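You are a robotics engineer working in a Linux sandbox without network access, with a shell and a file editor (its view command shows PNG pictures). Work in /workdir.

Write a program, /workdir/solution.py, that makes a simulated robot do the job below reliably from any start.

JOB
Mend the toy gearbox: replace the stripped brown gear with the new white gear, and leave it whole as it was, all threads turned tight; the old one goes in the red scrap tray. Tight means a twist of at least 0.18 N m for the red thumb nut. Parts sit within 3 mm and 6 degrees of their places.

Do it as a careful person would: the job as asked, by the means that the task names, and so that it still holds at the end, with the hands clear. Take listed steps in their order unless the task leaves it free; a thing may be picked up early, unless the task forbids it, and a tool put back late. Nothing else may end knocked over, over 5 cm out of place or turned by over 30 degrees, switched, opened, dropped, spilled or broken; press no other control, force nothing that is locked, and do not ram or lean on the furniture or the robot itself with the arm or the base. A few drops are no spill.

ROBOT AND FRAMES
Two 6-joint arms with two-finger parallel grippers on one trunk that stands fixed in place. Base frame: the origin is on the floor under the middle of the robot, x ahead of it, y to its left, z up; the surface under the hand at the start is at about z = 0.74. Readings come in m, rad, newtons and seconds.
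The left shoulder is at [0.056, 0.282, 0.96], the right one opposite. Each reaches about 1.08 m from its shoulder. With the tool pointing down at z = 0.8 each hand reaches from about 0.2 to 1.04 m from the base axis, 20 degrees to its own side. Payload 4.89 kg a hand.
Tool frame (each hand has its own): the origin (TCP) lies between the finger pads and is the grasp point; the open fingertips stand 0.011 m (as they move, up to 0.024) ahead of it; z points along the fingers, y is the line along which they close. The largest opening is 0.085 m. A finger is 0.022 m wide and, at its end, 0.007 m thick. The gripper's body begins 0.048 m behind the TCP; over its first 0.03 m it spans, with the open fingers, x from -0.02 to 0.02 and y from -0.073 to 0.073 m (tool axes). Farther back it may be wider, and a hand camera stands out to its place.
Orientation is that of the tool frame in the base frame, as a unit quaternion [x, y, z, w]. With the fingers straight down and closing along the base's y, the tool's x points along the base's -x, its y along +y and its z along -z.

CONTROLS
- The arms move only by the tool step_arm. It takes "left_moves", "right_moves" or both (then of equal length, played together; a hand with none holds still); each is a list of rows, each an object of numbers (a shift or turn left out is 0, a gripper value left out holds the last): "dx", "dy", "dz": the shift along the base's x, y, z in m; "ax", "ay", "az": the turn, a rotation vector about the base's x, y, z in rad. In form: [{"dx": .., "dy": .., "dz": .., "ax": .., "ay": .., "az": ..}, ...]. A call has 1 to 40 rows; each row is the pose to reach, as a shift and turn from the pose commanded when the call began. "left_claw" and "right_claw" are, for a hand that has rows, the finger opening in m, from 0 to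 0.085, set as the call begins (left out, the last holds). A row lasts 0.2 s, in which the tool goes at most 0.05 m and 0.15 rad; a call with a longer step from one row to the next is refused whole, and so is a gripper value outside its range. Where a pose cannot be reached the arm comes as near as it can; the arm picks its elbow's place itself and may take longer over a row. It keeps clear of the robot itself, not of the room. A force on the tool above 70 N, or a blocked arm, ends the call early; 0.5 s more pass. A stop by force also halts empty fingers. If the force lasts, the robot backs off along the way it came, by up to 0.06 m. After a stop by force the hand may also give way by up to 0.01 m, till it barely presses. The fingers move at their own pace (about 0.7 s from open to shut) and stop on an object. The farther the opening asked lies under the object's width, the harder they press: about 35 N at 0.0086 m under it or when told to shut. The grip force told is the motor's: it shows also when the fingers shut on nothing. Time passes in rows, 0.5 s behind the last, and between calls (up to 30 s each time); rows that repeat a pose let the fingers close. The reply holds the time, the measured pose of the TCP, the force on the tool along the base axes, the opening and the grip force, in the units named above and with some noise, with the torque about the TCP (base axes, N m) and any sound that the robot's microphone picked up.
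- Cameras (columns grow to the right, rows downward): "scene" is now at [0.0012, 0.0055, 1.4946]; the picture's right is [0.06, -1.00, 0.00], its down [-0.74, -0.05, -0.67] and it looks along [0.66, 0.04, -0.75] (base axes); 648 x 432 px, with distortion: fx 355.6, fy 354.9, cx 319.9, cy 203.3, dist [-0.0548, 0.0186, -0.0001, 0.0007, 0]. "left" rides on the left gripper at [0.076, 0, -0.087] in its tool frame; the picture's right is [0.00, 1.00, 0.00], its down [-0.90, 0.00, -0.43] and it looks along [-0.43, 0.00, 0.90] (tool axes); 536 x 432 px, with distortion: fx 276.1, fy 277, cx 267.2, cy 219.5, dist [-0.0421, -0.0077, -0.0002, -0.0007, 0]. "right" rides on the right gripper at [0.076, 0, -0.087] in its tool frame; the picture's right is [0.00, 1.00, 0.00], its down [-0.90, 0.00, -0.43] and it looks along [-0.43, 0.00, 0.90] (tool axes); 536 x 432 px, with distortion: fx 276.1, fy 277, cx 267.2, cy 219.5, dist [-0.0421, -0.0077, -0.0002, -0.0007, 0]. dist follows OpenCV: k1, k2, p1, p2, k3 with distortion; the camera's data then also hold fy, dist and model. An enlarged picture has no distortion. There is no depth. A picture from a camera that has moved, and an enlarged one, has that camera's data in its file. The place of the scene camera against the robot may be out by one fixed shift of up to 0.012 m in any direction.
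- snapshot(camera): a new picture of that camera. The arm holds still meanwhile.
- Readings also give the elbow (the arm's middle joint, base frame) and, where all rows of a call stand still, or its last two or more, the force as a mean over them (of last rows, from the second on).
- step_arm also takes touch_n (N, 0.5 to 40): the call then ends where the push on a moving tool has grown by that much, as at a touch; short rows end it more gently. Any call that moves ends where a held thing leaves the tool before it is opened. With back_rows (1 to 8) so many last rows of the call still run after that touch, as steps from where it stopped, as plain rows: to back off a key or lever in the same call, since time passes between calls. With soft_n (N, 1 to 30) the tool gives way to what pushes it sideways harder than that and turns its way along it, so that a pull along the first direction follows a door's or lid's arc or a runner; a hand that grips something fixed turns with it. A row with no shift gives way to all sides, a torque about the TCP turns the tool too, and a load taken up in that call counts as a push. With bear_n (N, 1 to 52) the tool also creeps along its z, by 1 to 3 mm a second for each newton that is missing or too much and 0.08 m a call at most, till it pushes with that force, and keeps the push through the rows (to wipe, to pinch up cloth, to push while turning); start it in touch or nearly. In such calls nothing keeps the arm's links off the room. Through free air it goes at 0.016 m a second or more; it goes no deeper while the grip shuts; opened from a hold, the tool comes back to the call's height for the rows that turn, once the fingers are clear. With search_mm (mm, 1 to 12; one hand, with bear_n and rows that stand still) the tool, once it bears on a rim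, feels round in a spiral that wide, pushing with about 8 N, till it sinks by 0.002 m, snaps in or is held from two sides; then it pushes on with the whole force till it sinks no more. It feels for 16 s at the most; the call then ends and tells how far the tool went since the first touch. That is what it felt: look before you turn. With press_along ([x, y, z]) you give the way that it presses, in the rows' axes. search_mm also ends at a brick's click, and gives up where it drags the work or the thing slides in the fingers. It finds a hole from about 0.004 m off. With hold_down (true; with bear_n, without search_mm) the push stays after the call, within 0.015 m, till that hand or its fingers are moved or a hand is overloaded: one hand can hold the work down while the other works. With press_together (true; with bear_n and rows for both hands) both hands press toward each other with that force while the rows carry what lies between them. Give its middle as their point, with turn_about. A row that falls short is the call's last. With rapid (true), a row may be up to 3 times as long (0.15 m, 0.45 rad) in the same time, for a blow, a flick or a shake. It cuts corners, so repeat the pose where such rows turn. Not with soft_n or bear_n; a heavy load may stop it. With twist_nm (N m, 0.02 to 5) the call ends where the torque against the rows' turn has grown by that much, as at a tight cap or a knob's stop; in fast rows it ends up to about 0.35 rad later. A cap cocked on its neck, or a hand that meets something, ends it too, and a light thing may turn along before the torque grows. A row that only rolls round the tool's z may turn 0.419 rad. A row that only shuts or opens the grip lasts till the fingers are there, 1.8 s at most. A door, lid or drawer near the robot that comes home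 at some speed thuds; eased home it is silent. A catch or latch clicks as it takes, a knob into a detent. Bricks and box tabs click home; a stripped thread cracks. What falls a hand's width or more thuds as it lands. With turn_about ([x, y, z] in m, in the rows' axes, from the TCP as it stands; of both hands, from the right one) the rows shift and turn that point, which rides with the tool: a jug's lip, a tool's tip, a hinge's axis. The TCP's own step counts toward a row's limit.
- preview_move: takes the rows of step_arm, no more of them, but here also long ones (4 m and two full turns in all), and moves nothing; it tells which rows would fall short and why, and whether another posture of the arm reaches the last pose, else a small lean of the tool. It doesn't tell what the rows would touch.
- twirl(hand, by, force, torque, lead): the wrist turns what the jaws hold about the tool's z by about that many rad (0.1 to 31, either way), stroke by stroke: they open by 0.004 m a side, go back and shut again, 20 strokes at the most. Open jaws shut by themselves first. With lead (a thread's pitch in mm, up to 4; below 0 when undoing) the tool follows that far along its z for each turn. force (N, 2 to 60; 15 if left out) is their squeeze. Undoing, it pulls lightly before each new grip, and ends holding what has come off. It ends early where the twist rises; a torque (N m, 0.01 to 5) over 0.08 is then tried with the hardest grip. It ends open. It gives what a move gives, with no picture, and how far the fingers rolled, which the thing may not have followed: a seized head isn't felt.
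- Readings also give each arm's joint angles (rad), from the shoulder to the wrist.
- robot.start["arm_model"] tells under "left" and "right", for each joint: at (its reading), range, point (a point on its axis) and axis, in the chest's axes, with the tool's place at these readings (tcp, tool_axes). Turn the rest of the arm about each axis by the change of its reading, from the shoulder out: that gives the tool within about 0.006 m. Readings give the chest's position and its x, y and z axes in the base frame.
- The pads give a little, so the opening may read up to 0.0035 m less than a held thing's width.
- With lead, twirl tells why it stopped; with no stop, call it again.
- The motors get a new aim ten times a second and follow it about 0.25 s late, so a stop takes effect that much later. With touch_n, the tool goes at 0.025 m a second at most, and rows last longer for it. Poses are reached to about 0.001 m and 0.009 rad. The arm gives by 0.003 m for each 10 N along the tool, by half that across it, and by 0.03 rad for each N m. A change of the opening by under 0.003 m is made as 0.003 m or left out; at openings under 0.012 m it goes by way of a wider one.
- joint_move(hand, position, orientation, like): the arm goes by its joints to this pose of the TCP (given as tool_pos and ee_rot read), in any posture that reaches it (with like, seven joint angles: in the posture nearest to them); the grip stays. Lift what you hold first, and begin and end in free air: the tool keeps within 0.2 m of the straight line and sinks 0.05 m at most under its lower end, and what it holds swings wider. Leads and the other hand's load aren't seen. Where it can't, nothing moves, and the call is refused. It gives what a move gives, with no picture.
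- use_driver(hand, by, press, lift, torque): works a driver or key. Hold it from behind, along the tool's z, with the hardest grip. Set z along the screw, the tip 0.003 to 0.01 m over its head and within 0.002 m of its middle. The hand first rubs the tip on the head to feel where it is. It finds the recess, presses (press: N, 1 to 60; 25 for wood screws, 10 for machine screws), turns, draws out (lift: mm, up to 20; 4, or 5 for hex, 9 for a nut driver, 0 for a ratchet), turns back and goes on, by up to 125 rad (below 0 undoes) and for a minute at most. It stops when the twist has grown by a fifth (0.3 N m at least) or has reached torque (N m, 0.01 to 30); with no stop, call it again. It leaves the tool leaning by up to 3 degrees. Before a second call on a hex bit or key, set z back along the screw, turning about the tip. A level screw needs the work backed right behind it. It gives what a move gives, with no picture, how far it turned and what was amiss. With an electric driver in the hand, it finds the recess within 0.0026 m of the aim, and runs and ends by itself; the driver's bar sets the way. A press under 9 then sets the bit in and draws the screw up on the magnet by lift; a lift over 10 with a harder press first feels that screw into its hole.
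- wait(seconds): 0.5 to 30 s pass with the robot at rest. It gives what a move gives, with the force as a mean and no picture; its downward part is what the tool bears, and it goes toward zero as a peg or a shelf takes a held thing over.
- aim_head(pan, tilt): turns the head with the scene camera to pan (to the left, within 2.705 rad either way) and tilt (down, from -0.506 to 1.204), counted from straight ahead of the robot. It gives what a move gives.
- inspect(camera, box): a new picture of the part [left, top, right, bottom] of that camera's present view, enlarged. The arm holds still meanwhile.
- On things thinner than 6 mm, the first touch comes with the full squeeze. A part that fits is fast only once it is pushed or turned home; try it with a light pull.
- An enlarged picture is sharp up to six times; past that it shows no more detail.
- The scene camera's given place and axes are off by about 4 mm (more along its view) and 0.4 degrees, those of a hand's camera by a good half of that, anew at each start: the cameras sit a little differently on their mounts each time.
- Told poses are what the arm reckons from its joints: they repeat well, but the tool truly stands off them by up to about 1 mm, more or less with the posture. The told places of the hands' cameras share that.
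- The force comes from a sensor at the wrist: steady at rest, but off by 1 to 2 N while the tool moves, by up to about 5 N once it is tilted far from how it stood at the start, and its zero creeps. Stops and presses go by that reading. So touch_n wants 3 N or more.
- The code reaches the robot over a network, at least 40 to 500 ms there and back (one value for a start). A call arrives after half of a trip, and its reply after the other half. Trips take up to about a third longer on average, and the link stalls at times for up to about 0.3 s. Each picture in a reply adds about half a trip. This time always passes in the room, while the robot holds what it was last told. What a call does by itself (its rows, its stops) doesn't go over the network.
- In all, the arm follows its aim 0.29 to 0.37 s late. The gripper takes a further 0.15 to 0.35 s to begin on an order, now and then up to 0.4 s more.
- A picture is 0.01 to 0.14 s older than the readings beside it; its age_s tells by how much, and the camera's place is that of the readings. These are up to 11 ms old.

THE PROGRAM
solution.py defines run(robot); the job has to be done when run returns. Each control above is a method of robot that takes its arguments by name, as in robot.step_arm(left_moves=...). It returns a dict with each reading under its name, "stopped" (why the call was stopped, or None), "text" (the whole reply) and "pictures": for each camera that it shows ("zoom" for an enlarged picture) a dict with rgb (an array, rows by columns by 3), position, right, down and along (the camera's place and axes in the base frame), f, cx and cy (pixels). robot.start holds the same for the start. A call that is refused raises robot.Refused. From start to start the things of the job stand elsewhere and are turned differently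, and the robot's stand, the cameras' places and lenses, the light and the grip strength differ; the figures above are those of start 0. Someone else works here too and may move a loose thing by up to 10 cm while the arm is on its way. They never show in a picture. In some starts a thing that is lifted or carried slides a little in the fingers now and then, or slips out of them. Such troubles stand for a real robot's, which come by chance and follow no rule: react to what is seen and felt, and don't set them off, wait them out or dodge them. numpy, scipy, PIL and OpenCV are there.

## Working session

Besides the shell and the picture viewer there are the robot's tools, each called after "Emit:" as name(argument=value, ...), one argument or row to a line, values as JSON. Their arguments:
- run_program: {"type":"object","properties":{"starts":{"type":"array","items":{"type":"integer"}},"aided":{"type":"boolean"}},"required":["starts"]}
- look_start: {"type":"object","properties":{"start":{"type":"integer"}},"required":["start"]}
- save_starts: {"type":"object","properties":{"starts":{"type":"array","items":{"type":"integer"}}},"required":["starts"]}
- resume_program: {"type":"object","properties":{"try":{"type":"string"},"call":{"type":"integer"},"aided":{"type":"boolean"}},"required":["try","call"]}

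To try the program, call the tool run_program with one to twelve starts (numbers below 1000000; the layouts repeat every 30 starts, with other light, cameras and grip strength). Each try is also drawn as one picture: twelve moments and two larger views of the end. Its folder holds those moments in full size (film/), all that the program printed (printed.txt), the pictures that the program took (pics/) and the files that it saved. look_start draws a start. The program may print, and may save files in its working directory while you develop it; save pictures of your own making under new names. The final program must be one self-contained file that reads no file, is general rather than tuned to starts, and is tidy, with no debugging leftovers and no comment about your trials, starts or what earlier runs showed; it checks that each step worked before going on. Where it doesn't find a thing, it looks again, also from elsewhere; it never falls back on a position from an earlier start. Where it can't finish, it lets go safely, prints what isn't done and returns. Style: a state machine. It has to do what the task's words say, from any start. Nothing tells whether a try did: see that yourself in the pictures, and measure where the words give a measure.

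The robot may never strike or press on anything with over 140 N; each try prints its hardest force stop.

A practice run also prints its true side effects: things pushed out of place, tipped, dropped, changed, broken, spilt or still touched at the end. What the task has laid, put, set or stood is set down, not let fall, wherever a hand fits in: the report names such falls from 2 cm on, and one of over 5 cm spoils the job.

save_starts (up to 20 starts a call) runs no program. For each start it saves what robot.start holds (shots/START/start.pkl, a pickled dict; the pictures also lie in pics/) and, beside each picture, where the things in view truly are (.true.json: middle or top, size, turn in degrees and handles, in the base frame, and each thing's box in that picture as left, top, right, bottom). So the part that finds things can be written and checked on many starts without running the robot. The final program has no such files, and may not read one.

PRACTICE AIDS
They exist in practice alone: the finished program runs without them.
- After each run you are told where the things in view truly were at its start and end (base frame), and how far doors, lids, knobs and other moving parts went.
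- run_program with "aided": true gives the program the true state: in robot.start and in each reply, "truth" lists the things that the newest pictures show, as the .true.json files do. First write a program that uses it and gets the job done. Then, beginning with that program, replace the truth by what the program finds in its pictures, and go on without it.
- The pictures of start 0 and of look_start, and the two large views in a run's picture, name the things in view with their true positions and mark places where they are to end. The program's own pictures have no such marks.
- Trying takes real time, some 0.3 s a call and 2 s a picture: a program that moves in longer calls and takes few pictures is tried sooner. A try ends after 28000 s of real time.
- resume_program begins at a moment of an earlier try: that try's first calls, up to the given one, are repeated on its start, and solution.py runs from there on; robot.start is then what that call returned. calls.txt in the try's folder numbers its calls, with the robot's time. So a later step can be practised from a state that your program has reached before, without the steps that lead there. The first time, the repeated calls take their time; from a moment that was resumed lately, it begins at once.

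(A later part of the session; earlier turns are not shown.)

```bash
cd /workdir && ls && md5sum solution.py final_v1.py && diff solution.py final_v1.py; wc solution.py
```

```text
__pycache__
aided.py
base.py
cal.pkl
cl.py
drop.py
ds.py
ed.py
ends.py
final_v1.py
flip.py
gp.pkl
gp.py
inj.py
left.py
lv.sh
mk.sh
mont.py
moved.py
my
od.py
ov.py
pics
runs
s1.png
sheet.png
shift.py
shots
sol.py
solution.py
src
src_v1
src_v2
st.py
start0
t1.py
t10.py
t11.py
t12.py
t13.py
t1b.py
t2.py
t20.py
t21.py
t22.py
t23.py
t24.py
t25.py
t26.py
t27.py
t28.py
t29.py
t3.py
t30.py
t31.py
t4.py
t5.py
t6.py
t7.py
t8.py
t9.py
tab.py
tight.py
vs.py
x1.py
x10.py
x2.py
x3.py
x4.py
x5.py
x6.py
x7.py
x8.py
x9.py
xlib.py
90c673dfeb032773500bf463b13b6fae  solution.py
7f03096baac1446fd8f469aeeb561e31  final_v1.py
915,916c915
<         rise, tip = (0.0, 0.0) if thing is TRAY else (1.5 * MM, 0.02)    # the tray always lies flat on the table
<         match, pose = pin_down(view, thing.shape, poses, span, (2 * MM, 2 * MM, rise, tip, tip, 0.02 * long),
---
>         match, pose = pin_down(view, thing.shape, poses, span, (2 * MM, 2 * MM, 1.5 * MM, 0.02, 0.02, 0.02 * long),
1224c1223
<             raise Setback('the scrap tray is not to be seen in its place')
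---
>             raise Setback('the scrap tray is no longer where it was')
 1315  7695 63678 solution.py
```

```bash
cd /workdir && sed -n 1,420p solution.py
```

```text
"""Mends the toy gearbox with one arm, guided by its hand camera and by touch.

The nut, the bridge and the blue gear are laid aside, the brown gear goes into the scrap tray,
and the white gear and the other parts go on in turn. Things are found by matching their known
outlines with the edges in the pictures. Every step ends with a look at its result, and a step
that went wrong is taken up again from what is then seen.
"""
from contextlib import suppress
from dataclasses import dataclass, replace
from functools import cached_property
from itertools import product

import cv2
import numpy as np
from scipy import fft, ndimage
from scipy.optimize import least_squares
from scipy.signal import fftconvolve
from scipy.spatial.transform import Rotation as Rot

PI = np.pi
MM = 1e-3
UP = np.array([0.0, 0.0, 1.0])
DOWN = Rot.from_quat([0, 1, 0, 0])


class Setback(Exception):
    """A step did not work, and may be tried again."""


class GiveUp(Exception):
    """The job cannot be finished."""


# ---------------------------------------------------------------------------------- geometry

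class Pose:
    """A place and a turn; `a * b` is the pose b, given in the frame a, in the outer frame."""

    def __init__(self, at, turn=Rot.identity()):
        self.at, self.turn = np.array(at, float), turn

    def __mul__(self, other):
        return Pose(self.apply(other.at), self.turn * other.turn)

    def apply(self, points):
        return self.at + self.turn.apply(points)

    def inverse(self):
        return Pose(-self.turn.inv().apply(self.at), self.turn.inv())

    def nudged(self, shift, twist=(0, 0, 0)):
        return Pose(self.at + shift, Rot.from_rotvec(twist) * self.turn)

    def swung(self, pivot, twist):
        turn = Rot.from_rotvec(twist)
        return Pose(pivot + turn.apply(self.at - pivot), turn * self.turn)

    @property
    def axis(self):
        return self.turn.apply(UP)

    @property
    def tilt(self):
        return np.arccos(np.clip(self.axis[2], -1, 1))

    @property
    def yaw(self):
        x = self.turn.apply([1, 0, 0])
        return np.arctan2(x[1], x[0])


def level(at, yaw=0.0):
    return Pose(at, Rot.from_rotvec(UP * yaw))


def unit(vector):
    return vector / np.linalg.norm(vector)


def nearest(angle, to, period=2 * PI):
    return to + (angle - to + period / 2) % period - period / 2


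def shortest_turn(start, end):
    """The rotation vector that takes one direction to another."""
    cross = np.cross(start, end)
    sine = np.linalg.norm(cross)
    return np.arctan2(sine, np.dot(start, end)) * (cross / sine if sine > 1e-9 else np.array([1.0, 0, 0]))


# ---------------------------------------------------------------------------------- the things

def outline(points, tangents, z, weight, exact=True):
    """Edge points (given in mm) as rows of x, y, z, tangent x, tangent y, weight, exactness."""
    n = len(points)
    return np.c_[points.real * MM, points.imag * MM, np.full(n, z * MM),
                 tangents.real, tangents.imag, np.full(n, weight / n), np.full(n, exact)]


def circle(radius, z, weight, centre=0):
    out = np.exp(2j * PI * np.linspace(0, 1, int(24 + 6 * radius), endpoint=False))
    return outline(centre + radius * out, 1j * out, z, weight)


def teeth(root, tip, z, weight):
    """A toothed rim, however it is turned: its root and tip circles, and flanks between them."""
    out = np.exp(2j * PI * np.linspace(0, 1, int(12 * tip), endpoint=False))
    radii = np.resize([0.7 * root + 0.3 * tip, 0.3 * root + 0.7 * tip], len(out))
    return np.r_[circle(root, z, weight), circle(tip, z, 0.6 * weight),
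                 outline(radii * out, out, z, weight, exact=False)]


def rails(length, width, z, weight, way=1):
    """Two parallel edges, along x or (way=1j) along y."""
    along = np.linspace(-0.45, 0.45, int(4 + length / 3)) * length
    points = np.r_[along - 0.5j * width, along + 0.5j * width]
    return outline(way * points, np.full(len(points), way), z, weight)


def rectangle(length, width, z, weight):
    return np.r_[rails(length, width, z, weight * 2 / 3), rails(width, length, z, weight / 3, way=1j)]


# Colours: hue and its play in degrees, least and most saturation.
RED = (0, 11, 0.11, 1)
BROWN = (36, 8, 0.07, 0.21)
YELLOW = (46, 10, 0.15, 1)
GREEN = (138, 18, 0.08, 1)
BLUE = (-137, 16, 0.1, 1)
CLEAR = (-152, 25, 0.016, 0.08)
GREY = (0, 180, 0, 0.05)


@dataclass(eq=False)
class Thing:
    name: str
    shape: np.ndarray      # its edges as seen from above, from the middle of its foot
    colour: tuple
    sure: float            # the match from which on it counts as seen upright,
    likely: float          # and as seen in any attitude
    radius: float          # its footprint is all within `radius` of a line `stretch` to each side
    height: float
    stretch: float = 0.0
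    more: tuple = ()       # its other edges; none if either side may be up
    drums: tuple = ()      # its bulk as radius, foot and top in mm, the widest first
    width: float = 0.0     # between the fingers, where they take it by its top,
    tips: float = 0.0      # and their height over its foot
    seat: tuple = ()       # its foot in the gearbox's frame
    post: float = 0.0      # the top of what it goes on

    @cached_property
    def overturned(self):
        return Pose(self.height * UP, Rot.from_rotvec([PI, 0, 0]))

    @cached_property
    def body(self):
        mirrored = np.c_[self.shape[:, :2], self.height - self.shape[:, 2], self.shape[:, 3:]]
        return np.vstack([self.shape, *(self.more or [mirrored])])

    def showing(self, pose, eye):
        """Those of its edges that its bulk does not hide from an eye."""
        way = unit(pose.inverse().apply(eye))
        x, y, z = self.body[:, :3].T[..., None] / MM + way[:, None, None] * np.geomspace(1.5, 50, 16)
        out = np.hypot(np.maximum(np.abs(x) - self.stretch / MM, 0), y) + 0.5
        hidden = [(out < radius) & (z > foot) & (z < top) for radius, foot, top in self.drums]
        return self.body[~np.any(hidden, axis=(0, 2))]


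def floor(length, width, z):
    return np.vstack([rails(length, w, z, 1) for w in np.arange(width, 0, -10)])


def step_gear(name, colour, sure, likely):
    return Thing(name, np.r_[teeth(19.8, 22, 7, 1), teeth(6.8, 9, 22, 0.5), circle(2.25, 22, 0.7)],
                 colour, sure, likely, radius=0.022, height=0.022, more=(teeth(19.8, 22, 0, 1), circle(2.25, 0, 0.7)),
                 drums=((22, 0, 7), (9, 0, 22)), width=0.016, tips=0.0095, seat=(PIN_X, 0, 0.012), post=PIN_TOP)


# The gearbox's frame lies on the table under the stud, with x from the motor to the green gear.
STUD_TOP, PIN_TOP, PIN_X, THREAD_START = 0.067, 0.038, -0.0335, 0.0625
PLATE = np.vstack([rectangle(222, 88, 6, 2)]
                  + [circle(3, 7, 0.15, x + 1j * y) for x in (-105, 105) for y in (-37, 37)])
POSTS = np.r_[circle(2, 67, 0.8), circle(3, 66, 1), circle(2, 36, 0.3, PIN_X / MM), circle(0.9, 38, 0.8, PIN_X / MM)]
# What stays in the case, as x, radius and top in mm: the orange and green gears, the motor, the pillars.
FIXTURES = [(28.5, 20, 19), (28.5, 6, 27), (61.5, 12, 19), (61.5, 8, 33), (-64, 10, 43),
            (86, 13, 46), (-86, 13, 46), (86, 3, 54), (-86, 3, 54)]
TRAY_FLOOR = 0.004

NUT = Thing('red thumb nut',
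            np.r_[circle(5.05, 14, 1), circle(3.15, 14, 0.6), circle(12, 14, 0.5), circle(12.7, 12.8, 0.5)],
            RED, sure=0.6, likely=0.22, radius=0.013, height=0.014, drums=((13, 1, 13), (12, 0, 14)),
            width=0.026, tips=0.0025, seat=(0, 0, 0.056), post=STUD_TOP)
BRIDGE = Thing('clear bridge',
               np.vstack([rectangle(188, 22, 10, 2), circle(3.6, 10, 0.4)]
                         + [circle(3.2, 10, 0.3, x) for x in (-86, 86)]),
               CLEAR, sure=0.52, likely=0.52, radius=0.012, height=0.010, stretch=0.085, drums=((11, 0, 10),),
               width=0.022, tips=0.002, seat=(0, 0, 0.046), post=STUD_TOP)
BLUE_GEAR = Thing('blue gear', np.r_[teeth(23.8, 26, 21, 1), circle(9, 33, 0.5), circle(3.25, 33, 0.7)],
                  BLUE, sure=0.25, likely=0.15, radius=0.026, height=0.033,
                  more=(teeth(23.8, 26, 15, 1), teeth(6.8, 9, 0, 0.5), circle(3.25, 0, 0.7)),
                  drums=((26, 15, 21), (9, 0, 33)), width=0.018, tips=0.0225, seat=(0, 0, 0.012), post=STUD_TOP)
OLD_GEAR = step_gear('stripped brown gear', BROWN, sure=0.16, likely=0.12)
NEW_GEAR = step_gear('new white gear', GREY, sure=0.22, likely=0.17)
TRAY = Thing('red scrap tray', np.r_[rectangle(100, 85, 24, 1), rectangle(94, 79, 24, 0.5)],
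             RED, sure=0.3, likely=0.3, radius=0.052, height=0.024, stretch=0.012,
             more=(floor(94, 79, TRAY_FLOOR / MM),))
GEARBOX = Thing('gearbox', PLATE, YELLOW, sure=0.35, likely=0.35, radius=0.046, height=0.07, stretch=0.08,
                more=(POSTS, floor(222, 88, 6), floor(194, 64, 12), rectangle(188, 56, 15, 1),
                      *(circle(radius, top, 1, x) for x, radius, top in FIXTURES)))

ASIDE, SCRAP, MOUNT = 'laid aside', 'in the scrap tray', 'mounted'
STEPS = [(NUT, ASIDE), (BRIDGE, ASIDE), (BLUE_GEAR, ASIDE), (OLD_GEAR, SCRAP),
         (NEW_GEAR, MOUNT), (BLUE_GEAR, MOUNT), (BRIDGE, MOUNT), (NUT, MOUNT),
         (OLD_GEAR, SCRAP)]    # once more, to see that it has stayed there


def middle(thing, pose):
    return pose.apply(thing.height / 2 * UP)


def cloud(thing, pose):
    return pose.apply(thing.body[:, :3])


def gap(thing, pose, points):
    """How far points lie outside a thing's footprint."""
    offset = np.asarray(points)[..., :2] - middle(thing, pose)[:2]
    way = np.array([np.cos(pose.yaw), np.sin(pose.yaw)])
    along = np.clip(offset @ way, -thing.stretch, thing.stretch)
    return np.linalg.norm(offset - along[..., None] * way, axis=-1) - thing.radius


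def spine(thing, pose):
    return pose.apply(np.outer(np.linspace(-1, 1, 13), [thing.stretch, 0, 0]) + thing.height / 2 * UP)


# ---------------------------------------------------------------------------------- seeing

def edge_field(rgb):
    """A complex picture: its size tells how clear an edge is, its angle is twice the normal's."""
    logs = np.log(cv2.GaussianBlur(rgb, (0, 0), 1.0) + 12)
    grey = logs.mean(2, keepdims=True)
    planes = np.dstack([grey, logs - grey])
    slope = cv2.Sobel(planes, cv2.CV_32F, 1, 0) + 1j * cv2.Sobel(planes, cv2.CV_32F, 0, 1)
    power = np.float32((np.abs(slope) ** 2).sum(2))
    grain = 4 * np.median(power) + 1e-3
    return (slope ** 2).sum(2) / (cv2.GaussianBlur(power, (0, 0), 2.0) + grain)


def sample(image, pixels):
    if np.iscomplexobj(image):
        return sample(np.float32(image.real), pixels) + 1j * sample(np.float32(image.imag), pixels)
    return cv2.remap(image, np.float32(pixels.real), np.float32(pixels.imag), cv2.INTER_LINEAR,
                     borderMode=cv2.BORDER_REPLICATE)


def grey_of(rgb):
    """The colour in which a picture shows pale grey things such as the table."""
    pixels = rgb.reshape(-1, 3)
    grey = pixels.mean(1)
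    pale = pixels[(grey >= np.median(grey)) & (np.ptp(pixels, axis=1) <= 0.4 * grey)]
    return np.median(pale if len(pale) else pixels, axis=0) + 1e-3


def painted(rgb, grey, colour):
    """Where a picture shows a colour."""
    hue, play, palest, deepest = colour
    mix = cv2.GaussianBlur(rgb, (0, 0), 0.8) / grey
    tint = mix @ np.exp(2j * PI * np.arange(3) / 3) / (mix.sum(-1) + 0.15)
    off = np.degrees(np.abs(np.angle(tint * np.exp(-1j * np.radians(hue)))))
    return (off <= play) & (np.abs(tint) >= palest) & (np.abs(tint) <= deepest) & (mix.mean(-1) > 0.1)


def camera_pose(picture):
    axes = np.array([picture['right'], picture['down'], picture['along']])
    return Pose(picture['position'], Rot.from_matrix(axes.T))


class View:
    """A picture and the pose of its camera. Pixels are complex numbers: column + 1j * row."""

    def __init__(self, picture, camera):
        self.picture, self.camera = picture, camera
        self.rgb = np.float32(picture['rgb'])

    @cached_property
    def edges(self):
        return edge_field(self.rgb)

    def pixels(self, points):
        lens = self.picture
        local = (points - self.camera.at) @ self.camera.turn.as_matrix()
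        depth = np.maximum(local[..., 2], MM)
        x, y = local[..., 0] / depth, local[..., 1] / depth
        if lens.get('dist') is not None:
            k1, k2, p1, p2, k3 = lens['dist']
            r = np.minimum(x * x + y * y, 2.0)
            gain = 1 + r * (k1 + r * (k2 + r * k3))
            x, y = (x * gain + 2 * p1 * x * y + p2 * (r + 2 * x * x),
                    y * gain + 2 * p2 * x * y + p1 * (r + 2 * y * y))
        return lens['cx'] + lens['f'] * x + 1j * (lens['cy'] + lens.get('fy', lens['f']) * y)

    def pixel_size(self, point):
        return max((point - self.camera.at) @ self.camera.axis, 0.02) / self.picture['f']

    def shows(self, pixels):
        rows, columns = self.rgb.shape[:2]
        return ((pixels.real > 2) & (pixels.real < columns - 3)
                & (pixels.imag > 2) & (pixels.imag < rows - 3))

    def plan(self, plane, cells, step):
        """The picture laid onto a plane (columns along its x), and where it covers the plane."""
        line = np.arange(-cells, cells + 1) * step
        x, y = plane.turn.apply([[1, 0, 0], [0, 1, 0]])
        pixels = self.pixels(plane.at + line[None, :, None] * x + line[:, None, None] * y)
        blur = max(0.4 * step / self.pixel_size(plane.at), 0.3)
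        return sample(cv2.GaussianBlur(self.rgb, (0, 0), blur), pixels), self.shows(pixels)

    def facing(self, point, cells, step):
        """A small picture from the same place, aimed at a point; there a pixel is `step` wide."""
        camera = self.camera.nudged(0, shortest_turn(self.camera.axis, point - self.camera.at))
        image, _ = self.plan(Pose(point, camera.turn), cells, step)
        return View(dict(rgb=image, f=np.linalg.norm(point - camera.at) / step, cx=cells, cy=cells), camera)

    def share(self, plane, cells, step, grey, colour, blur):
        """A plan of how much of a colour lies round each place."""
        image, covered = self.plan(plane, cells, step)
        return cv2.GaussianBlur(np.float32(painted(image, grey, colour) & covered), (0, 0), blur / step)

    def trace(self, shape, pose):
        """The pixels of a shape's edge points, and the normals there."""
        points = pose.apply(shape[:, :3])
        tangents = pose.turn.apply(np.c_[shape[:, 3:5], np.zeros(len(shape))])
        pixels = self.pixels(points)
        along = self.pixels(points + 0.1 * MM * tangents) - pixels
        return pixels, 1j * along / (np.abs(along) + 1e-12)

    def match(self, shape, pose):
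        pixels, normals = self.trace(shape, pose)
        agreement = (sample(self.edges, pixels[None])[0] * normals.conj() ** 2).real
        return np.average(np.clip(agreement, -1, 1) * self.shows(pixels), weights=shape[:, 5])

    def tinted(self, thing, pose, grey):
        """How much of a thing shows its colour."""
        inside = self.pixels(middle(thing, pose) / 4 + pose.apply(thing.shape[:, :3]) * 3 / 4)
        return np.mean(sample(np.float32(painted(self.rgb, grey, thing.colour)), inside[None]) * self.shows(inside))


def exact(shape):
    """Only the edges whose place is known exactly, with weights that add up to one."""
    rows = shape[shape[:, 6] > 0]
    rows[:, 5] /= rows[:, 5].sum()
    return rows


def scan(view, shape, pose, span, step, yaws=(0.0,)):
    """How well a shape matches when slid by up to `span` in its own plane: a map for each yaw."""
    size = int(np.hypot(shape[:, 0], shape[:, 1]).max() / step) + 2
    cells = int(span / step)
    maps = np.zeros((len(yaws), 2 * cells + 1, 2 * cells + 1))
    for z in np.unique(shape[:, 2]):
        rows = shape[shape[:, 2] == z]
        image, covered = view.plan(pose * Pose(z * UP), cells + size, step)
        field = edge_field(image) * covered
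        field /= np.maximum(1, np.abs(field))
        for k, spin in enumerate(np.exp(1j * np.array(yaws))):
            where = np.round(size * (1 + 1j) - spin * (rows[:, 0] + 1j * rows[:, 1]) / step)
            tangents = spin * (rows[:, 3] + 1j * rows[:, 4])
            stencil = np.zeros((2 * size + 1, 2 * size + 1), np.complex64)
            np.add.at(stencil, (np.int32(where.imag), np.int32(where.real)), -rows[:, 5] * tangents.conj() ** 2)
            maps[k] += fftconvolve(field, stencil, 'valid').real
    return maps / shape[:, 5].sum()


def peaks(maps, pose, step, count=1, yaws=(0.0,)):
    """The best places in such maps, as (value, pose)."""
    best, cells, found = maps.max(0), maps.shape[1] // 2, []
    for _ in range(count):
        row, column = np.unravel_index(best.argmax(), best.shape)
        shift = np.array([column - cells, row - cells, 0]) * step
        found.append((best[row, column], pose * level(shift, yaws[maps[:, row, column].argmax()])))
        cv2.circle(best, (int(column), int(row)), int(0.03 / step), -1, -1)
    return found


def fit(sights, guess, spread, window=0.6 * MM):
    """Draws shapes onto the edges of their views; `spread` tells how far the six freedoms may give."""
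    steps = np.linspace(-2.5, 2.5, 21)
    stiffness = (np.array(spread) + 1e-7) ** -2
    change = np.zeros(6)

    def posed(c):
        return guess.nudged(c[:3], c[3:])

    for width in np.geomspace(window, 0.15 * MM, 10):
        matrix, vector = np.diag(stiffness), -change * stiffness
        for view, shape in sights:
            rows = exact(shape)
            pixels, normals = view.trace(rows, posed(change))
            reach = max(width / view.pixel_size(guess.at), 1.2)
            field = sample(view.edges, pixels[:, None] + normals[:, None] * steps * reach)
            pull = np.maximum((field * normals.conj()[:, None] ** 2).real, 0) ** 3 * np.exp(-steps ** 2 / 2)
            total = pull.sum(1) + 1e-9
            trust = 60 * view.shows(pixels) * rows[:, 5] * total / (total + 1) / (0.3 * reach) ** 2
            moved = np.array([view.pixels(posed(change + d).apply(rows[:, :3])) for d in 1e-5 * np.eye(6)])
            slopes = ((moved - pixels) * normals.conj()).real / 1e-5
            matrix += slopes * trust @ slopes.T
            vector += slopes * trust @ (pull @ steps / total * reach)
        change += np.linalg.solve(matrix, vector)
    return np.mean([view.match(shape, posed(change)) for view, shape in sights]), posed(change)


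def best_of(matches):
    return max(matches, key=lambda match: match[0])


def pin_down(view, shape, guesses, span, spread, yaws=(0.0,)):
    """The best match of a shape near any of the guesses, as (match, pose)."""
    step = max(1.5 * view.pixel_size(guesses[0].at), 0.2 * MM)
    _, pose = best_of([peaks(scan(view, shape, guess, span, step, yaws), guess, step, 1, yaws)[0]
```

```bash
cd /workdir && sed -n 420,900p solution.py
```

```text
    _, pose = best_of([peaks(scan(view, shape, guess, span, step, yaws), guess, step, 1, yaws)[0]
                       for guess in guesses])
    return fit([(view, shape)], pose, spread, window=1.5 * step)


def openness(thing, pose, view, least):
    """Discounts a wheel seen edge on: it would match any straight edge."""
    return 1.0 if thing.stretch else min(1.0, least + 1.3 * abs(unit(view.camera.at - pose.at) @ pose.axis))


def attitudes(thing, yaw):
    """The ways in which a part may lie."""
    if thing.stretch:
        return [Rot.from_euler('xyz', [roll, pitch, yaw + turn]) for roll in np.arange(-3, 5) * PI / 8
                for pitch in np.linspace(-0.3, 0.3, 7) for turn in np.linspace(-0.15, 0.15, 13)]
    k = np.arange(700 if thing.more else 350) + 0.5
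    return Rot.from_euler('yz', np.c_[np.arccos(1 - k / 350), k * PI * (3 - 5 ** 0.5)])


def rough_poses(views, thing, clue, grey, count=12):
    """The poses near a clue that suit several views best, out of all attitudes and a grid of places."""
    step, span = (1.6 if thing.stretch else 1.2) * MM, 0.024
    cells = int((thing.radius + thing.stretch + 1.5 * span) / step)
    size = fft.next_fast_len(2 * cells + 1)
    line = np.arange(-span, span, step)
    shifts = np.stack(np.meshgrid(line, line, line), -1).reshape(-1, 3)
    sights, found, distinct = [], [], []
    for view in (view.facing(clue.at, cells, step) for view in views):
        coloured = cv2.dilate(np.float32(painted(view.rgb, grey, thing.colour) | (thing is BRIDGE)), np.ones((3, 3)))
        field = np.complex64(view.edges / np.maximum(1, np.abs(view.edges)) * (0.25 + 0.75 * coloured))
        slid = np.round(view.pixels(clue.at + shifts) - cells * (1 + 1j))
        sights.append((view, fft.fft2(field, (size, size)), np.int32(slid.imag % size * size + slid.real % size)))
    for turn in attitudes(thing, clue.yaw):
        pose, total = Pose(clue.at - turn.apply(thing.height / 2 * UP), turn), 0
        for view, spectrum, slid in sights:
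            rows = exact(thing.showing(pose, view.camera.at))
            pixels, normals = view.trace(rows, pose)
            stencil = np.zeros((size, size), np.complex64)
            np.add.at(stencil, (np.int32(pixels.imag + 0.5), np.int32(pixels.real + 0.5)), rows[:, 5] * normals ** 2)
            matches = fft.ifft2(spectrum * fft.fft2(stencil).conj()).real
            total += openness(thing, pose, view, 0.3) * matches.ravel()[slid]
        found.append((total.max(), pose.nudged(shifts[total.argmax()])))
    for _, pose in sorted(found, key=lambda match: -match[0]):
        if len(distinct) < count and all(np.linalg.norm(pose.axis - other.axis) > 0.35
                                         or np.linalg.norm(pose.at - other.at) > 0.012 for other in distinct):
            distinct.append(pose)
    return distinct


def any_pose(views, thing, clue, grey):
    """The best match of a part near a clue, however it lies, as (match, pose)."""
    matches = []
    for pose in rough_poses(views, thing, clue, grey):
        for window in (1.6 * MM, 0.8 * MM):
            sights = [(view, thing.showing(pose, view.camera.at)) for view in views]
            pose = fit(sights, pose, (3 * MM, 3 * MM, 3 * MM, 0.2, 0.2, 0.2), window)[1]
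        match = np.mean([view.match(shape, pose) * openness(thing, pose, view, 0.1)
                         * max(view.tinted(thing, pose, grey), 0.7 * (thing is BRIDGE)) for view, shape in sights])
        matches.append((match, pose))
    return best_of(matches)


def spot_gearbox(view, centre, span):
    """Where a red nut stands over a blue gear over a yellow plate."""
    step, grey, clues = 4 * MM, grey_of(view.rgb), 1.0
    for colour, z, blur in ((YELLOW, 0.006, 0.04), (BLUE, 0.033, 0.015), (RED, 0.065, 0.008)):
        clues = clues * view.share(centre.nudged(z * UP), int(span / step), step, grey, colour, blur)
    return peaks(clues[None], centre, step)[0]


def solve_mount(sightings, mount, point):
    """The camera's mount with which all views agree on a point of known height, and that point."""
    def unpack(x):
        return mount.nudged(x[:3], x[3:6]), point + np.r_[x[6:], 0]

    def misses(x):
        camera, target = unpack(x)
        errors = []
        for view, tool, pixel in sightings:
            view.camera = tool * camera
            errors.append((view.pixels(target) - pixel) * view.pixel_size(target) / (0.12 * MM))
        return np.r_[np.real(errors), np.imag(errors), x[:3] / (6 * MM), x[3:6] / 0.005]

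    solution = least_squares(misses, np.zeros(8), x_scale=MM, loss='soft_l1', f_scale=2)
    if np.median(np.abs(solution.fun)) > 4:
        raise Setback('the views of the nut do not agree')
    return unpack(solution.x)


# ---------------------------------------------------------------------------------- the arm

FINGER = 0.0238      # from the tool's origin to the tips of nearly shut fingers
WIDE_OPEN = 0.085
ELBOW_ROOM = 0.016   # how much wider than a part the fingers open
SWING = 0.14         # the most that a row turns
LEAN = 0.6           # how far the hand may lean near the table,
STOOP = 1.13         # and how far with its camera uppermost


def hand_at(at, yaw=0.0):
    """The tool pointing down; with yaw 0 its camera is on the robot's side."""
    return level(at, yaw) * Pose((0, 0, 0), DOWN)


def lean_and_yaw(tool):
    lean = shortest_turn(-UP, tool.axis)
    return lean, (Rot.from_rotvec(-lean) * tool.turn * DOWN.inv()).as_rotvec()[2]


def reach_of(opening):
    """From the tool's origin to the fingertips, which swing back as they open."""
    return FINGER - 0.0128 * (max(opening - 0.012, 0) / 0.073) ** 2


@dataclass
class Grasp:
    tool: Pose
    width: float       # of the part between the fingers
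    opening: float     # of the fingers before they shut
    drawback: float

    def intrusion(self, points):
        """How deep points reach into the way of the fingers, their links, the body and the camera."""
        x, y, z = self.tool.inverse().apply(points).T
        y, tips, inner, outer = np.abs(y), reach_of(self.width), self.width / 2, self.opening / 2
        columns = [((np.abs(x) < 0.0125) & (y > inner) & (y < outer + 0.0085), tips + MM),
                   ((np.abs(x) < 0.016) & (y > inner) & (y < outer + 0.022), tips - 0.02),
                   ((np.abs(x) < 0.03) & (y < 0.075), -0.03), ((x > 0) & (x < 0.11) & (y < 0.04), -0.055)]
        return max(np.max(front - z[inside], initial=0) for inside, front in columns)

    def lowest(self):
        """The height of the lowest corner of the fingertips, the body and the camera."""
        corners = np.array([[0.011, self.opening / 2 + 0.007, reach_of(self.width)], [0.03, 0.075, -0.035]])
        corners = np.vstack([corners, corners * [-1, 1, 1], [0.11, 0.04, -0.055]])
        return self.tool.apply(np.r_[corners, corners * [1, -1, 1]])[:, 2].min()


def grasps(part, pose):
    """Ways to take a part: by its top from about its axis, or across its rim from any side."""
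    radius, foot, top = np.array(part.drums[0]) * MM
    if part.stretch:
        closings = [((0, s, 0), 2 * radius) for s in (1, -1)] + [((0, 0, s), top - foot) for s in (1, -1)]
        shifts = np.linspace(-0.075, 0.075, 7)
    else:
        closings = [((-np.sin(spin), np.cos(spin), 0), 2 * radius) for spin in np.arange(24) * PI / 12]
        shifts = [0.0]
    for across, rim in closings:
        across = pose.turn.apply(across)
        if abs(across[2]) > np.sin(LEAN):
            continue
        steepest = unit(across * across[2] - UP)
        ways = [Rot.from_rotvec(lean * across).apply(steepest) for lean in np.linspace(-LEAN, LEAN, 9)]
        for way in ways + [-pose.axis] * bool(pose.tilt < LEAN and rim == 2 * radius):
            turn = Rot.from_matrix(np.c_[np.cross(across, way), across, way])
            slant = np.linalg.norm(shortest_turn(-pose.axis, way))
            holds = [((foot + top) / 2, depth * MM, rim, 0.8 - 0.06 * depth) for depth in (7, 4.5, 2)]
            if slant < LEAN + 0.01:
                holds += [(part.tips + rise * MM + 0.011 * np.sin(slant), 0, part.width, 0.1 * rise) for rise in (0, 3)]
            for (z, depth, width, flaw), shift in product(holds, shifts):
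                tool = Pose(pose.apply([shift, 0, z]) + (depth - reach_of(width)) * way, turn)
                for room, squeeze in ((ELBOW_ROOM, 0), (0.007, 0.2)):
                    yield Grasp(tool, width, width + room, slant + flaw + squeeze + 15 * abs(shift))


class Arm:
    def __init__(self, robot, side):
        self.robot, self.side, self.reading = robot, side, robot.start
        self.sign = 1 if side == 'left' else -1
        self.lens = robot.start['pictures'][side]
        self.mount = self.pose.inverse() * camera_pose(self.lens)
        self.base = np.array([0.06, 0.42 * self.sign, 0.96])

    def read(self, name):
        return self.reading[f'{self.side}_{name}']

    @property
    def pose(self):
        return Pose(self.read('tool_pos'), Rot.from_quat(self.read('ee_rot')))

    @property
    def opening(self):
        return self.read('grip_width')

    def outward(self, point):
        return unit((point - self.base) * [1, 1, 0])

    def bearing(self, point):
        way = self.outward(point)
        return np.arctan2(way[1], way[0])

    def neutral(self, point):
        """The yaw in the middle of the wrist's range."""
        return self.bearing(point) - 0.16 * self.sign

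    def slack(self, tool):
        """How much farther the arm could stretch at this pose."""
        wrist = tool.at - 0.242 * tool.axis - self.base
        heading = np.arctan2(wrist[1], wrist[0]) + self.sign * np.arcsin(min(1, 0.134 / np.hypot(*wrist[:2])))
        ahead = np.array([np.cos(heading), np.sin(heading), 0])
        wrist = wrist - 0.1 * unit(np.cross(tool.axis, np.cross(UP, ahead)))
        return 0.8173 - np.hypot(wrist @ ahead, wrist[2])

    def within_reach(self, tool):
        while self.slack(tool) < 2 * MM:
            tool = tool.nudged(-2 * MM * self.outward(tool.at))
        return tool

    def leaned_to_reach(self, tool, pivot, headroom):
        """The pose, leaned outward about a point as far as is needed to reach it from above."""
        hinge = np.cross(self.outward(pivot), UP)
        for angle in np.linspace(0, LEAN, 31):
            leaned = tool.swung(pivot, angle * hinge)
            if self.slack(leaned.nudged(headroom * UP)) > 3 * MM:
                return leaned
        raise Setback('the place is out of reach')

    def play(self, poses, claw=None, **options):
        """Takes the tool through poses, a row each; tells why it stopped, if it did."""
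        start = self.pose
        for first in range(0, len(poses), 40):
            rows = [dict(zip(('dx', 'dy', 'dz', 'ax', 'ay', 'az'),
                             map(float, np.r_[pose.at - start.at, (pose.turn * start.turn.inv()).as_rotvec()])))
                    for pose in poses[first:first + 40]]
            if claw is not None:
                options[f'{self.side}_claw'] = float(claw)
            self.reading = self.robot.step_arm(**{f'{self.side}_moves': rows}, **options)
            if self.reading['stopped']:
                return self.reading['stopped']
            start = poses[first + len(rows) - 1]
        return None

    def coordinates(self, tool):
        """Place, lean, and the yaw that lies within the wrist's range."""
        lean, yaw = lean_and_yaw(tool)
        return np.r_[tool.at, lean[:2], nearest(yaw, self.neutral(tool.at))]

    def move(self, *waypoints, claw=None, pace=0.04):
        """Eases from pose to pose. No last step is so short that the arm would leave it out."""
        poses, here = [], self.coordinates(self.pose)
        for waypoint in waypoints:
            way = self.coordinates(waypoint) - here
            length, angle = np.linalg.norm(way[:3]), np.linalg.norm(way[3:5]) + abs(way[5])
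            least = 1 / max(length / (2 * MM), angle / 0.015, 1e-9)
            if least > 1:
                continue
            count = int(np.ceil(PI / 2 * max(length / pace, angle / SWING)))
            shares = (1 - np.cos(PI * np.arange(1, count) / count)) / 2
            for q in here + np.outer(np.r_[shares[shares < 1 - least], 1], way):
                poses.append(hand_at(q[:3], q[5]).nudged(0, np.r_[q[3:5], 0]))
            here = here + way
        if poses or claw is not None:
            stop = self.play(poses or [self.pose], claw)
            if stop or np.linalg.norm(self.pose.at - waypoints[-1].at) > 5 * MM:
                raise Setback(stop or 'the hand did not get there')

    def sink(self, tool, force, way=-UP):
        """Goes along a straight way to a pose; tells whether a touch ended that."""
        length = (tool.at - self.pose.at) @ way
        rests = np.linspace(length, 0, max(int(length / (2.6 * MM)), 1) + 1)[1:]
        return bool(self.play([tool.nudged(-rest * way) for rest in rests], touch_n=force))

    def park(self):
        self.move(self.pose, claw=WIDE_OPEN)
        self.move(hand_at([0.35, 0.62 * self.sign, 1.08]))

    def grip(self, opening):
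        self.play([self.pose], opening)

    def load(self):
        """The downward force on the tool at rest, from a zero that creeps."""
        self.reading = self.robot.wait(seconds=1.5)
        return -self.read('contact_force')[2]

    def twirl(self, **options):
        self.reading = self.robot.twirl(hand=self.side, **options)
        return self.reading['stopped'] or ''

    def snapshot(self):
        return View(self.robot.snapshot(camera=self.side)['pictures'][self.side], self.pose * self.mount)

    def zoom(self, points, margin):
        """An enlarged picture that shows the points and all within `margin` of them."""
        wide = View(self.lens, self.pose * self.mount)
        around = np.vstack([np.eye(3)[:2], -np.eye(3)[:2]]) * margin
        pixels = wide.pixels(np.reshape(points, (-1, 1, 3)) + around)
        low = np.array([pixels.real.min(), pixels.imag.min()])
        high = np.array([pixels.real.max(), pixels.imag.max()])
        frame = np.array(wide.rgb.shape[1::-1])
        size = frame * np.clip(((high - low) / frame).max(), 1 / 6, 1)
        corner = np.clip((low + high - size) / 2, 0, frame - size)
        box = [int(edge) for edge in np.r_[corner, corner + size]]
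        return View(self.robot.inspect(camera=self.side, box=box)['pictures']['zoom'], wide.camera)


# ---------------------------------------------------------------------------------- the job

TABLE_GUESS = 0.74
TRAVEL = 0.122       # heights of the tool over the table: clear of the gearbox with a part in hand,
OVERVIEW = 0.26      # and for a wide view
CLUTTER = 0.025      # the height allowed for whatever else lies on the table
TIGHT = 0.30         # N m, with a margin over the 0.18 that counts as tight
THREAD_TURNS = 7     # one more than it takes
CASE_WEIGHT = 2.3    # N
ROUNDS = 12          # tries for each step
MAP_CELLS, MAP_STEP = 160, 2 * MM

# Where the camera looks at the nut from to find its own place on the hand: yaw, x, y, height.
MOUNT_VIEWS = [(0, -0.02, 0, 0.12), (0, 0, 0, 0.025), (PI / 2, 0, 0, 0.025), (PI / 2, -0.03, 0.05, 0.05),
               (PI / 2, 0, 0, 0.09), (-PI / 2, 0, 0, 0.09), (-PI / 2, -0.03, -0.05, 0.05), (-PI / 2, 0, 0, 0.025)]
# Where it looks over the table from, counted from the gearbox.
VANTAGES = [(-0.08, 0), (0, 0.1), (0, -0.12), (-0.14, 0.16), (-0.14, -0.18), (-0.2, 0)]
# Where a part feels for its post, along (real) and across the gearbox.
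FEELERS = np.array([0, -1.3, 1.3, 1.3j, -1.3j, -1.5 + 1.5j, 1.5 + 1.5j, 1.5 - 1.5j, -1.5 - 1.5j, -2.8, 2.8]) * MM


class Mender:
    """The state machine: each state is a method that returns the next one."""

    def __init__(self, robot):
        self.robot = robot
        self.arms = [Arm(robot, 'right'), Arm(robot, 'left')]
        self.arm = None
        self.table = TABLE_GUESS
        self.grey = None       # the table's colour to the hand camera
        self.spots = None      # a grid of places on the table,
        self.bare = None       # and how far the bare table reaches round each
        self.places = {}       # where each thing was last seen or left
        self.held = None       # the pose of the part in hand, in the tool's frame,
        self.girth = 0.0       # and its width between the fingers
        self.misses = []       # the tool's poses in which it failed to get hold of the part
        self.steps = list(STEPS)
        self.rounds = 0
        self.trouble = ''

    def run(self):
        state = self.locate
        while state:
            try:
                state = state()
            except (Setback, self.robot.Refused) as trouble:
                self.trouble = str(trouble)
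                self.rounds += 1
                state = self.recover if self.rounds < ROUNDS else self.give_up
            except GiveUp as trouble:
                self.trouble = str(trouble)
                state = self.give_up

    @property
    def part(self):
        return self.steps[0][0]

    @property
    def goal(self):
        return self.steps[0][1]

    @property
    def gearbox(self):
        return self.places[GEARBOX]

    @property
    def work_yaw(self):
        """The hand's yaw with which the fingers close across the gearbox."""
        return nearest(self.gearbox.yaw, 0.5 * self.arm.sign, PI)

    def seat(self, part):
        return level(self.gearbox.apply(part.seat), self.work_yaw)

    def over(self, point, height):
        """The point at a height over the table."""
        return np.r_[point[:2], self.table + height]

    # ------------------------------------------------------------------ getting one's bearings

    def locate(self):
        """Finds the gearbox with the head camera, picks an arm and takes the other out of the way."""
        picture = self.robot.start['pictures']['scene']
        for pan in (None, 0.0, 0.5, -0.5):
            if pan is not None:
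                for arm in self.arms:
                    arm.park()
                self.robot.aim_head(pan=pan, tilt=0.8)
                picture = self.robot.snapshot(camera='scene')['pictures']['scene']
            clue, place = spot_gearbox(View(picture, camera_pose(picture)), level([0.7, 0, self.table]), 0.6)
            if clue > 0.05:
                break
        else:
            raise GiveUp('the gearbox is not to be seen')
        right, left = (arm.slack(hand_at(self.over(place.at, TRAVEL))) for arm in self.arms)
        working, idle = self.arms if min(left, 0.03) <= right else self.arms[::-1]
        idle.park()
        self.arm, self.places[GEARBOX] = working, place
        return self.survey

    def survey(self):
        """Finds the gearbox's place and heading with the hand camera, and maps the bare table."""
        for vantage in VANTAGES:
            view = self.overlook(vantage)
            _, place = spot_gearbox(view, level(self.gearbox.at), 0.15)
            match, plate = pin_down(view, PLATE, [place], 0.015, (5 * MM, 5 * MM, 0, 0, 0, 0.05),
                                    np.arange(0, PI, 0.02))
            if match > GEARBOX.sure:
                break
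        else:
            raise GiveUp('the gearbox is not to be seen from near by')
        self.grey = grey_of(view.rgb)
        green = view.share(plate.nudged(0.02 * UP), 45, MAP_STEP, self.grey, GREEN, MAP_STEP)[33:58]
        self.places[GEARBOX] = plate * level((0, 0, 0), 0 if green[:, 45:].sum() > green[:, :45].sum() else PI)
        self.map_table(view)
        return self.calibrate

    def map_table(self, view):
        line = np.arange(-MAP_CELLS, MAP_CELLS + 1) * MAP_STEP
        self.spots = self.gearbox.at[:2] + np.dstack(np.meshgrid(line, line))
        image, covered = view.plan(level(self.gearbox.at), MAP_CELLS, MAP_STEP)
        slope = ndimage.gaussian_gradient_magnitude(np.log(image.mean(2) + 12), 1.0)
        plain = covered & painted(image, self.grey, GREY) & (slope < 0.035)
        patches, _ = ndimage.label(ndimage.binary_erosion(plain, iterations=2))
        close = gap(GEARBOX, self.gearbox, self.spots) < 0.05
        table = patches == np.bincount(patches[close & (patches > 0)], minlength=2).argmax()
        self.bare = (ndimage.distance_transform_edt(table) + 2) * MAP_STEP

    def calibrate(self):
        """Finds the camera's true place on the hand from views of the nut, and feels the nut's height."""
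        arm, top, sightings = self.arm, self.seat(NUT).apply(NUT.height * UP), []
        for yaw, *offset in MOUNT_VIEWS:
            arm.move(arm.within_reach(hand_at(top + offset, yaw)))
            view = arm.zoom(top, 0.026)
            match, nut = pin_down(view, NUT.shape, [level(top - (NUT.height + z) * UP) for z in (-0.005, 0, 0.005)],
                                  0.016, (3 * MM, 3 * MM, 5 * MM, 0, 0, 0))
            if match > NUT.sure:
                sightings.append((view, arm.pose, view.pixels(nut.apply(NUT.height * UP))))
        if len(sightings) < len(MOUNT_VIEWS) - 2:
            raise Setback('the nut is not to be seen well')
        _, top = solve_mount(sightings, arm.mount, top)
        arm.move(hand_at(top + (FINGER + 0.014) * UP, self.work_yaw), claw=0.0)
        if not arm.sink(hand_at(top + (FINGER - 0.012) * UP, self.work_yaw), 4):
            raise Setback('the nut is not to be felt')
        arm.move(arm.pose.nudged(0.004 * UP))
        arm.sink(arm.pose.nudged(-0.008 * UP), 3)
        arm.mount, top = solve_mount(sightings, arm.mount, np.r_[top[:2], arm.pose.at[2] - FINGER])
        arm.move(arm.pose.nudged(0.012 * UP))
        self.table = top[2] - NUT.seat[2] - NUT.height
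        self.places[GEARBOX] = level(self.over(top, 0), self.gearbox.yaw)
        for part in (NUT, BRIDGE, BLUE_GEAR, OLD_GEAR):
            self.places[part] = self.seat(part)
        self.rounds = 0
        return self.prepare

    # ------------------------------------------------------------------ going about and looking

    def travel(self, tool, claw=None):
        """Goes up, across above everything on the table, and down to a pose or as near as it can."""
        arm, here = self.arm, self.arm.pose
        height = self.table + TRAVEL + (0.04 if self.held and not self.held_well() else 0)
        way = [pose.nudged(max(height - pose.at[2], 0) * UP) for pose in (here, tool)] + [tool]
        if np.linalg.norm((here.at - tool.at)[:2]) < 6 * MM and (here.turn * tool.turn.inv()).magnitude() < 0.1:
            way = [tool]
        arm.move(*map(arm.within_reach, way), claw=claw, pace=0.02 if self.held else 0.04)

    def overlook(self, vantage):
        self.travel(hand_at(self.over(self.gearbox.at[:2] + vantage, OVERVIEW)), claw=WIDE_OPEN)
        return self.arm.snapshot()

    def on_gearbox(self, pose):
        return gap(GEARBOX, self.gearbox, pose.at) < 0

    def yaw_for(self, thing, pose):
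        """The handiest yaw at a thing; behind the gearbox the camera stays on the robot's side."""
        if thing is BRIDGE:
            return nearest(pose.yaw, self.work_yaw / 2, PI)
        if self.on_gearbox(pose):
            return self.work_yaw
        if self.arm.slack(hand_at(self.over(pose.at, 0.09))) < 0.005:
            return self.arm.bearing(pose.at)
        return 0.0 if pose.at[0] > self.gearbox.at[0] + 0.04 else self.work_yaw

    def supports(self, thing, place):
        """The ways in which a thing near a place could stand upright."""
        poses = [level(self.over(place.at, 0), place.yaw)]
        if thing is not TRAY:
            if TRAY in self.places and gap(TRAY, self.places[TRAY], place.at) < 0.01:
```

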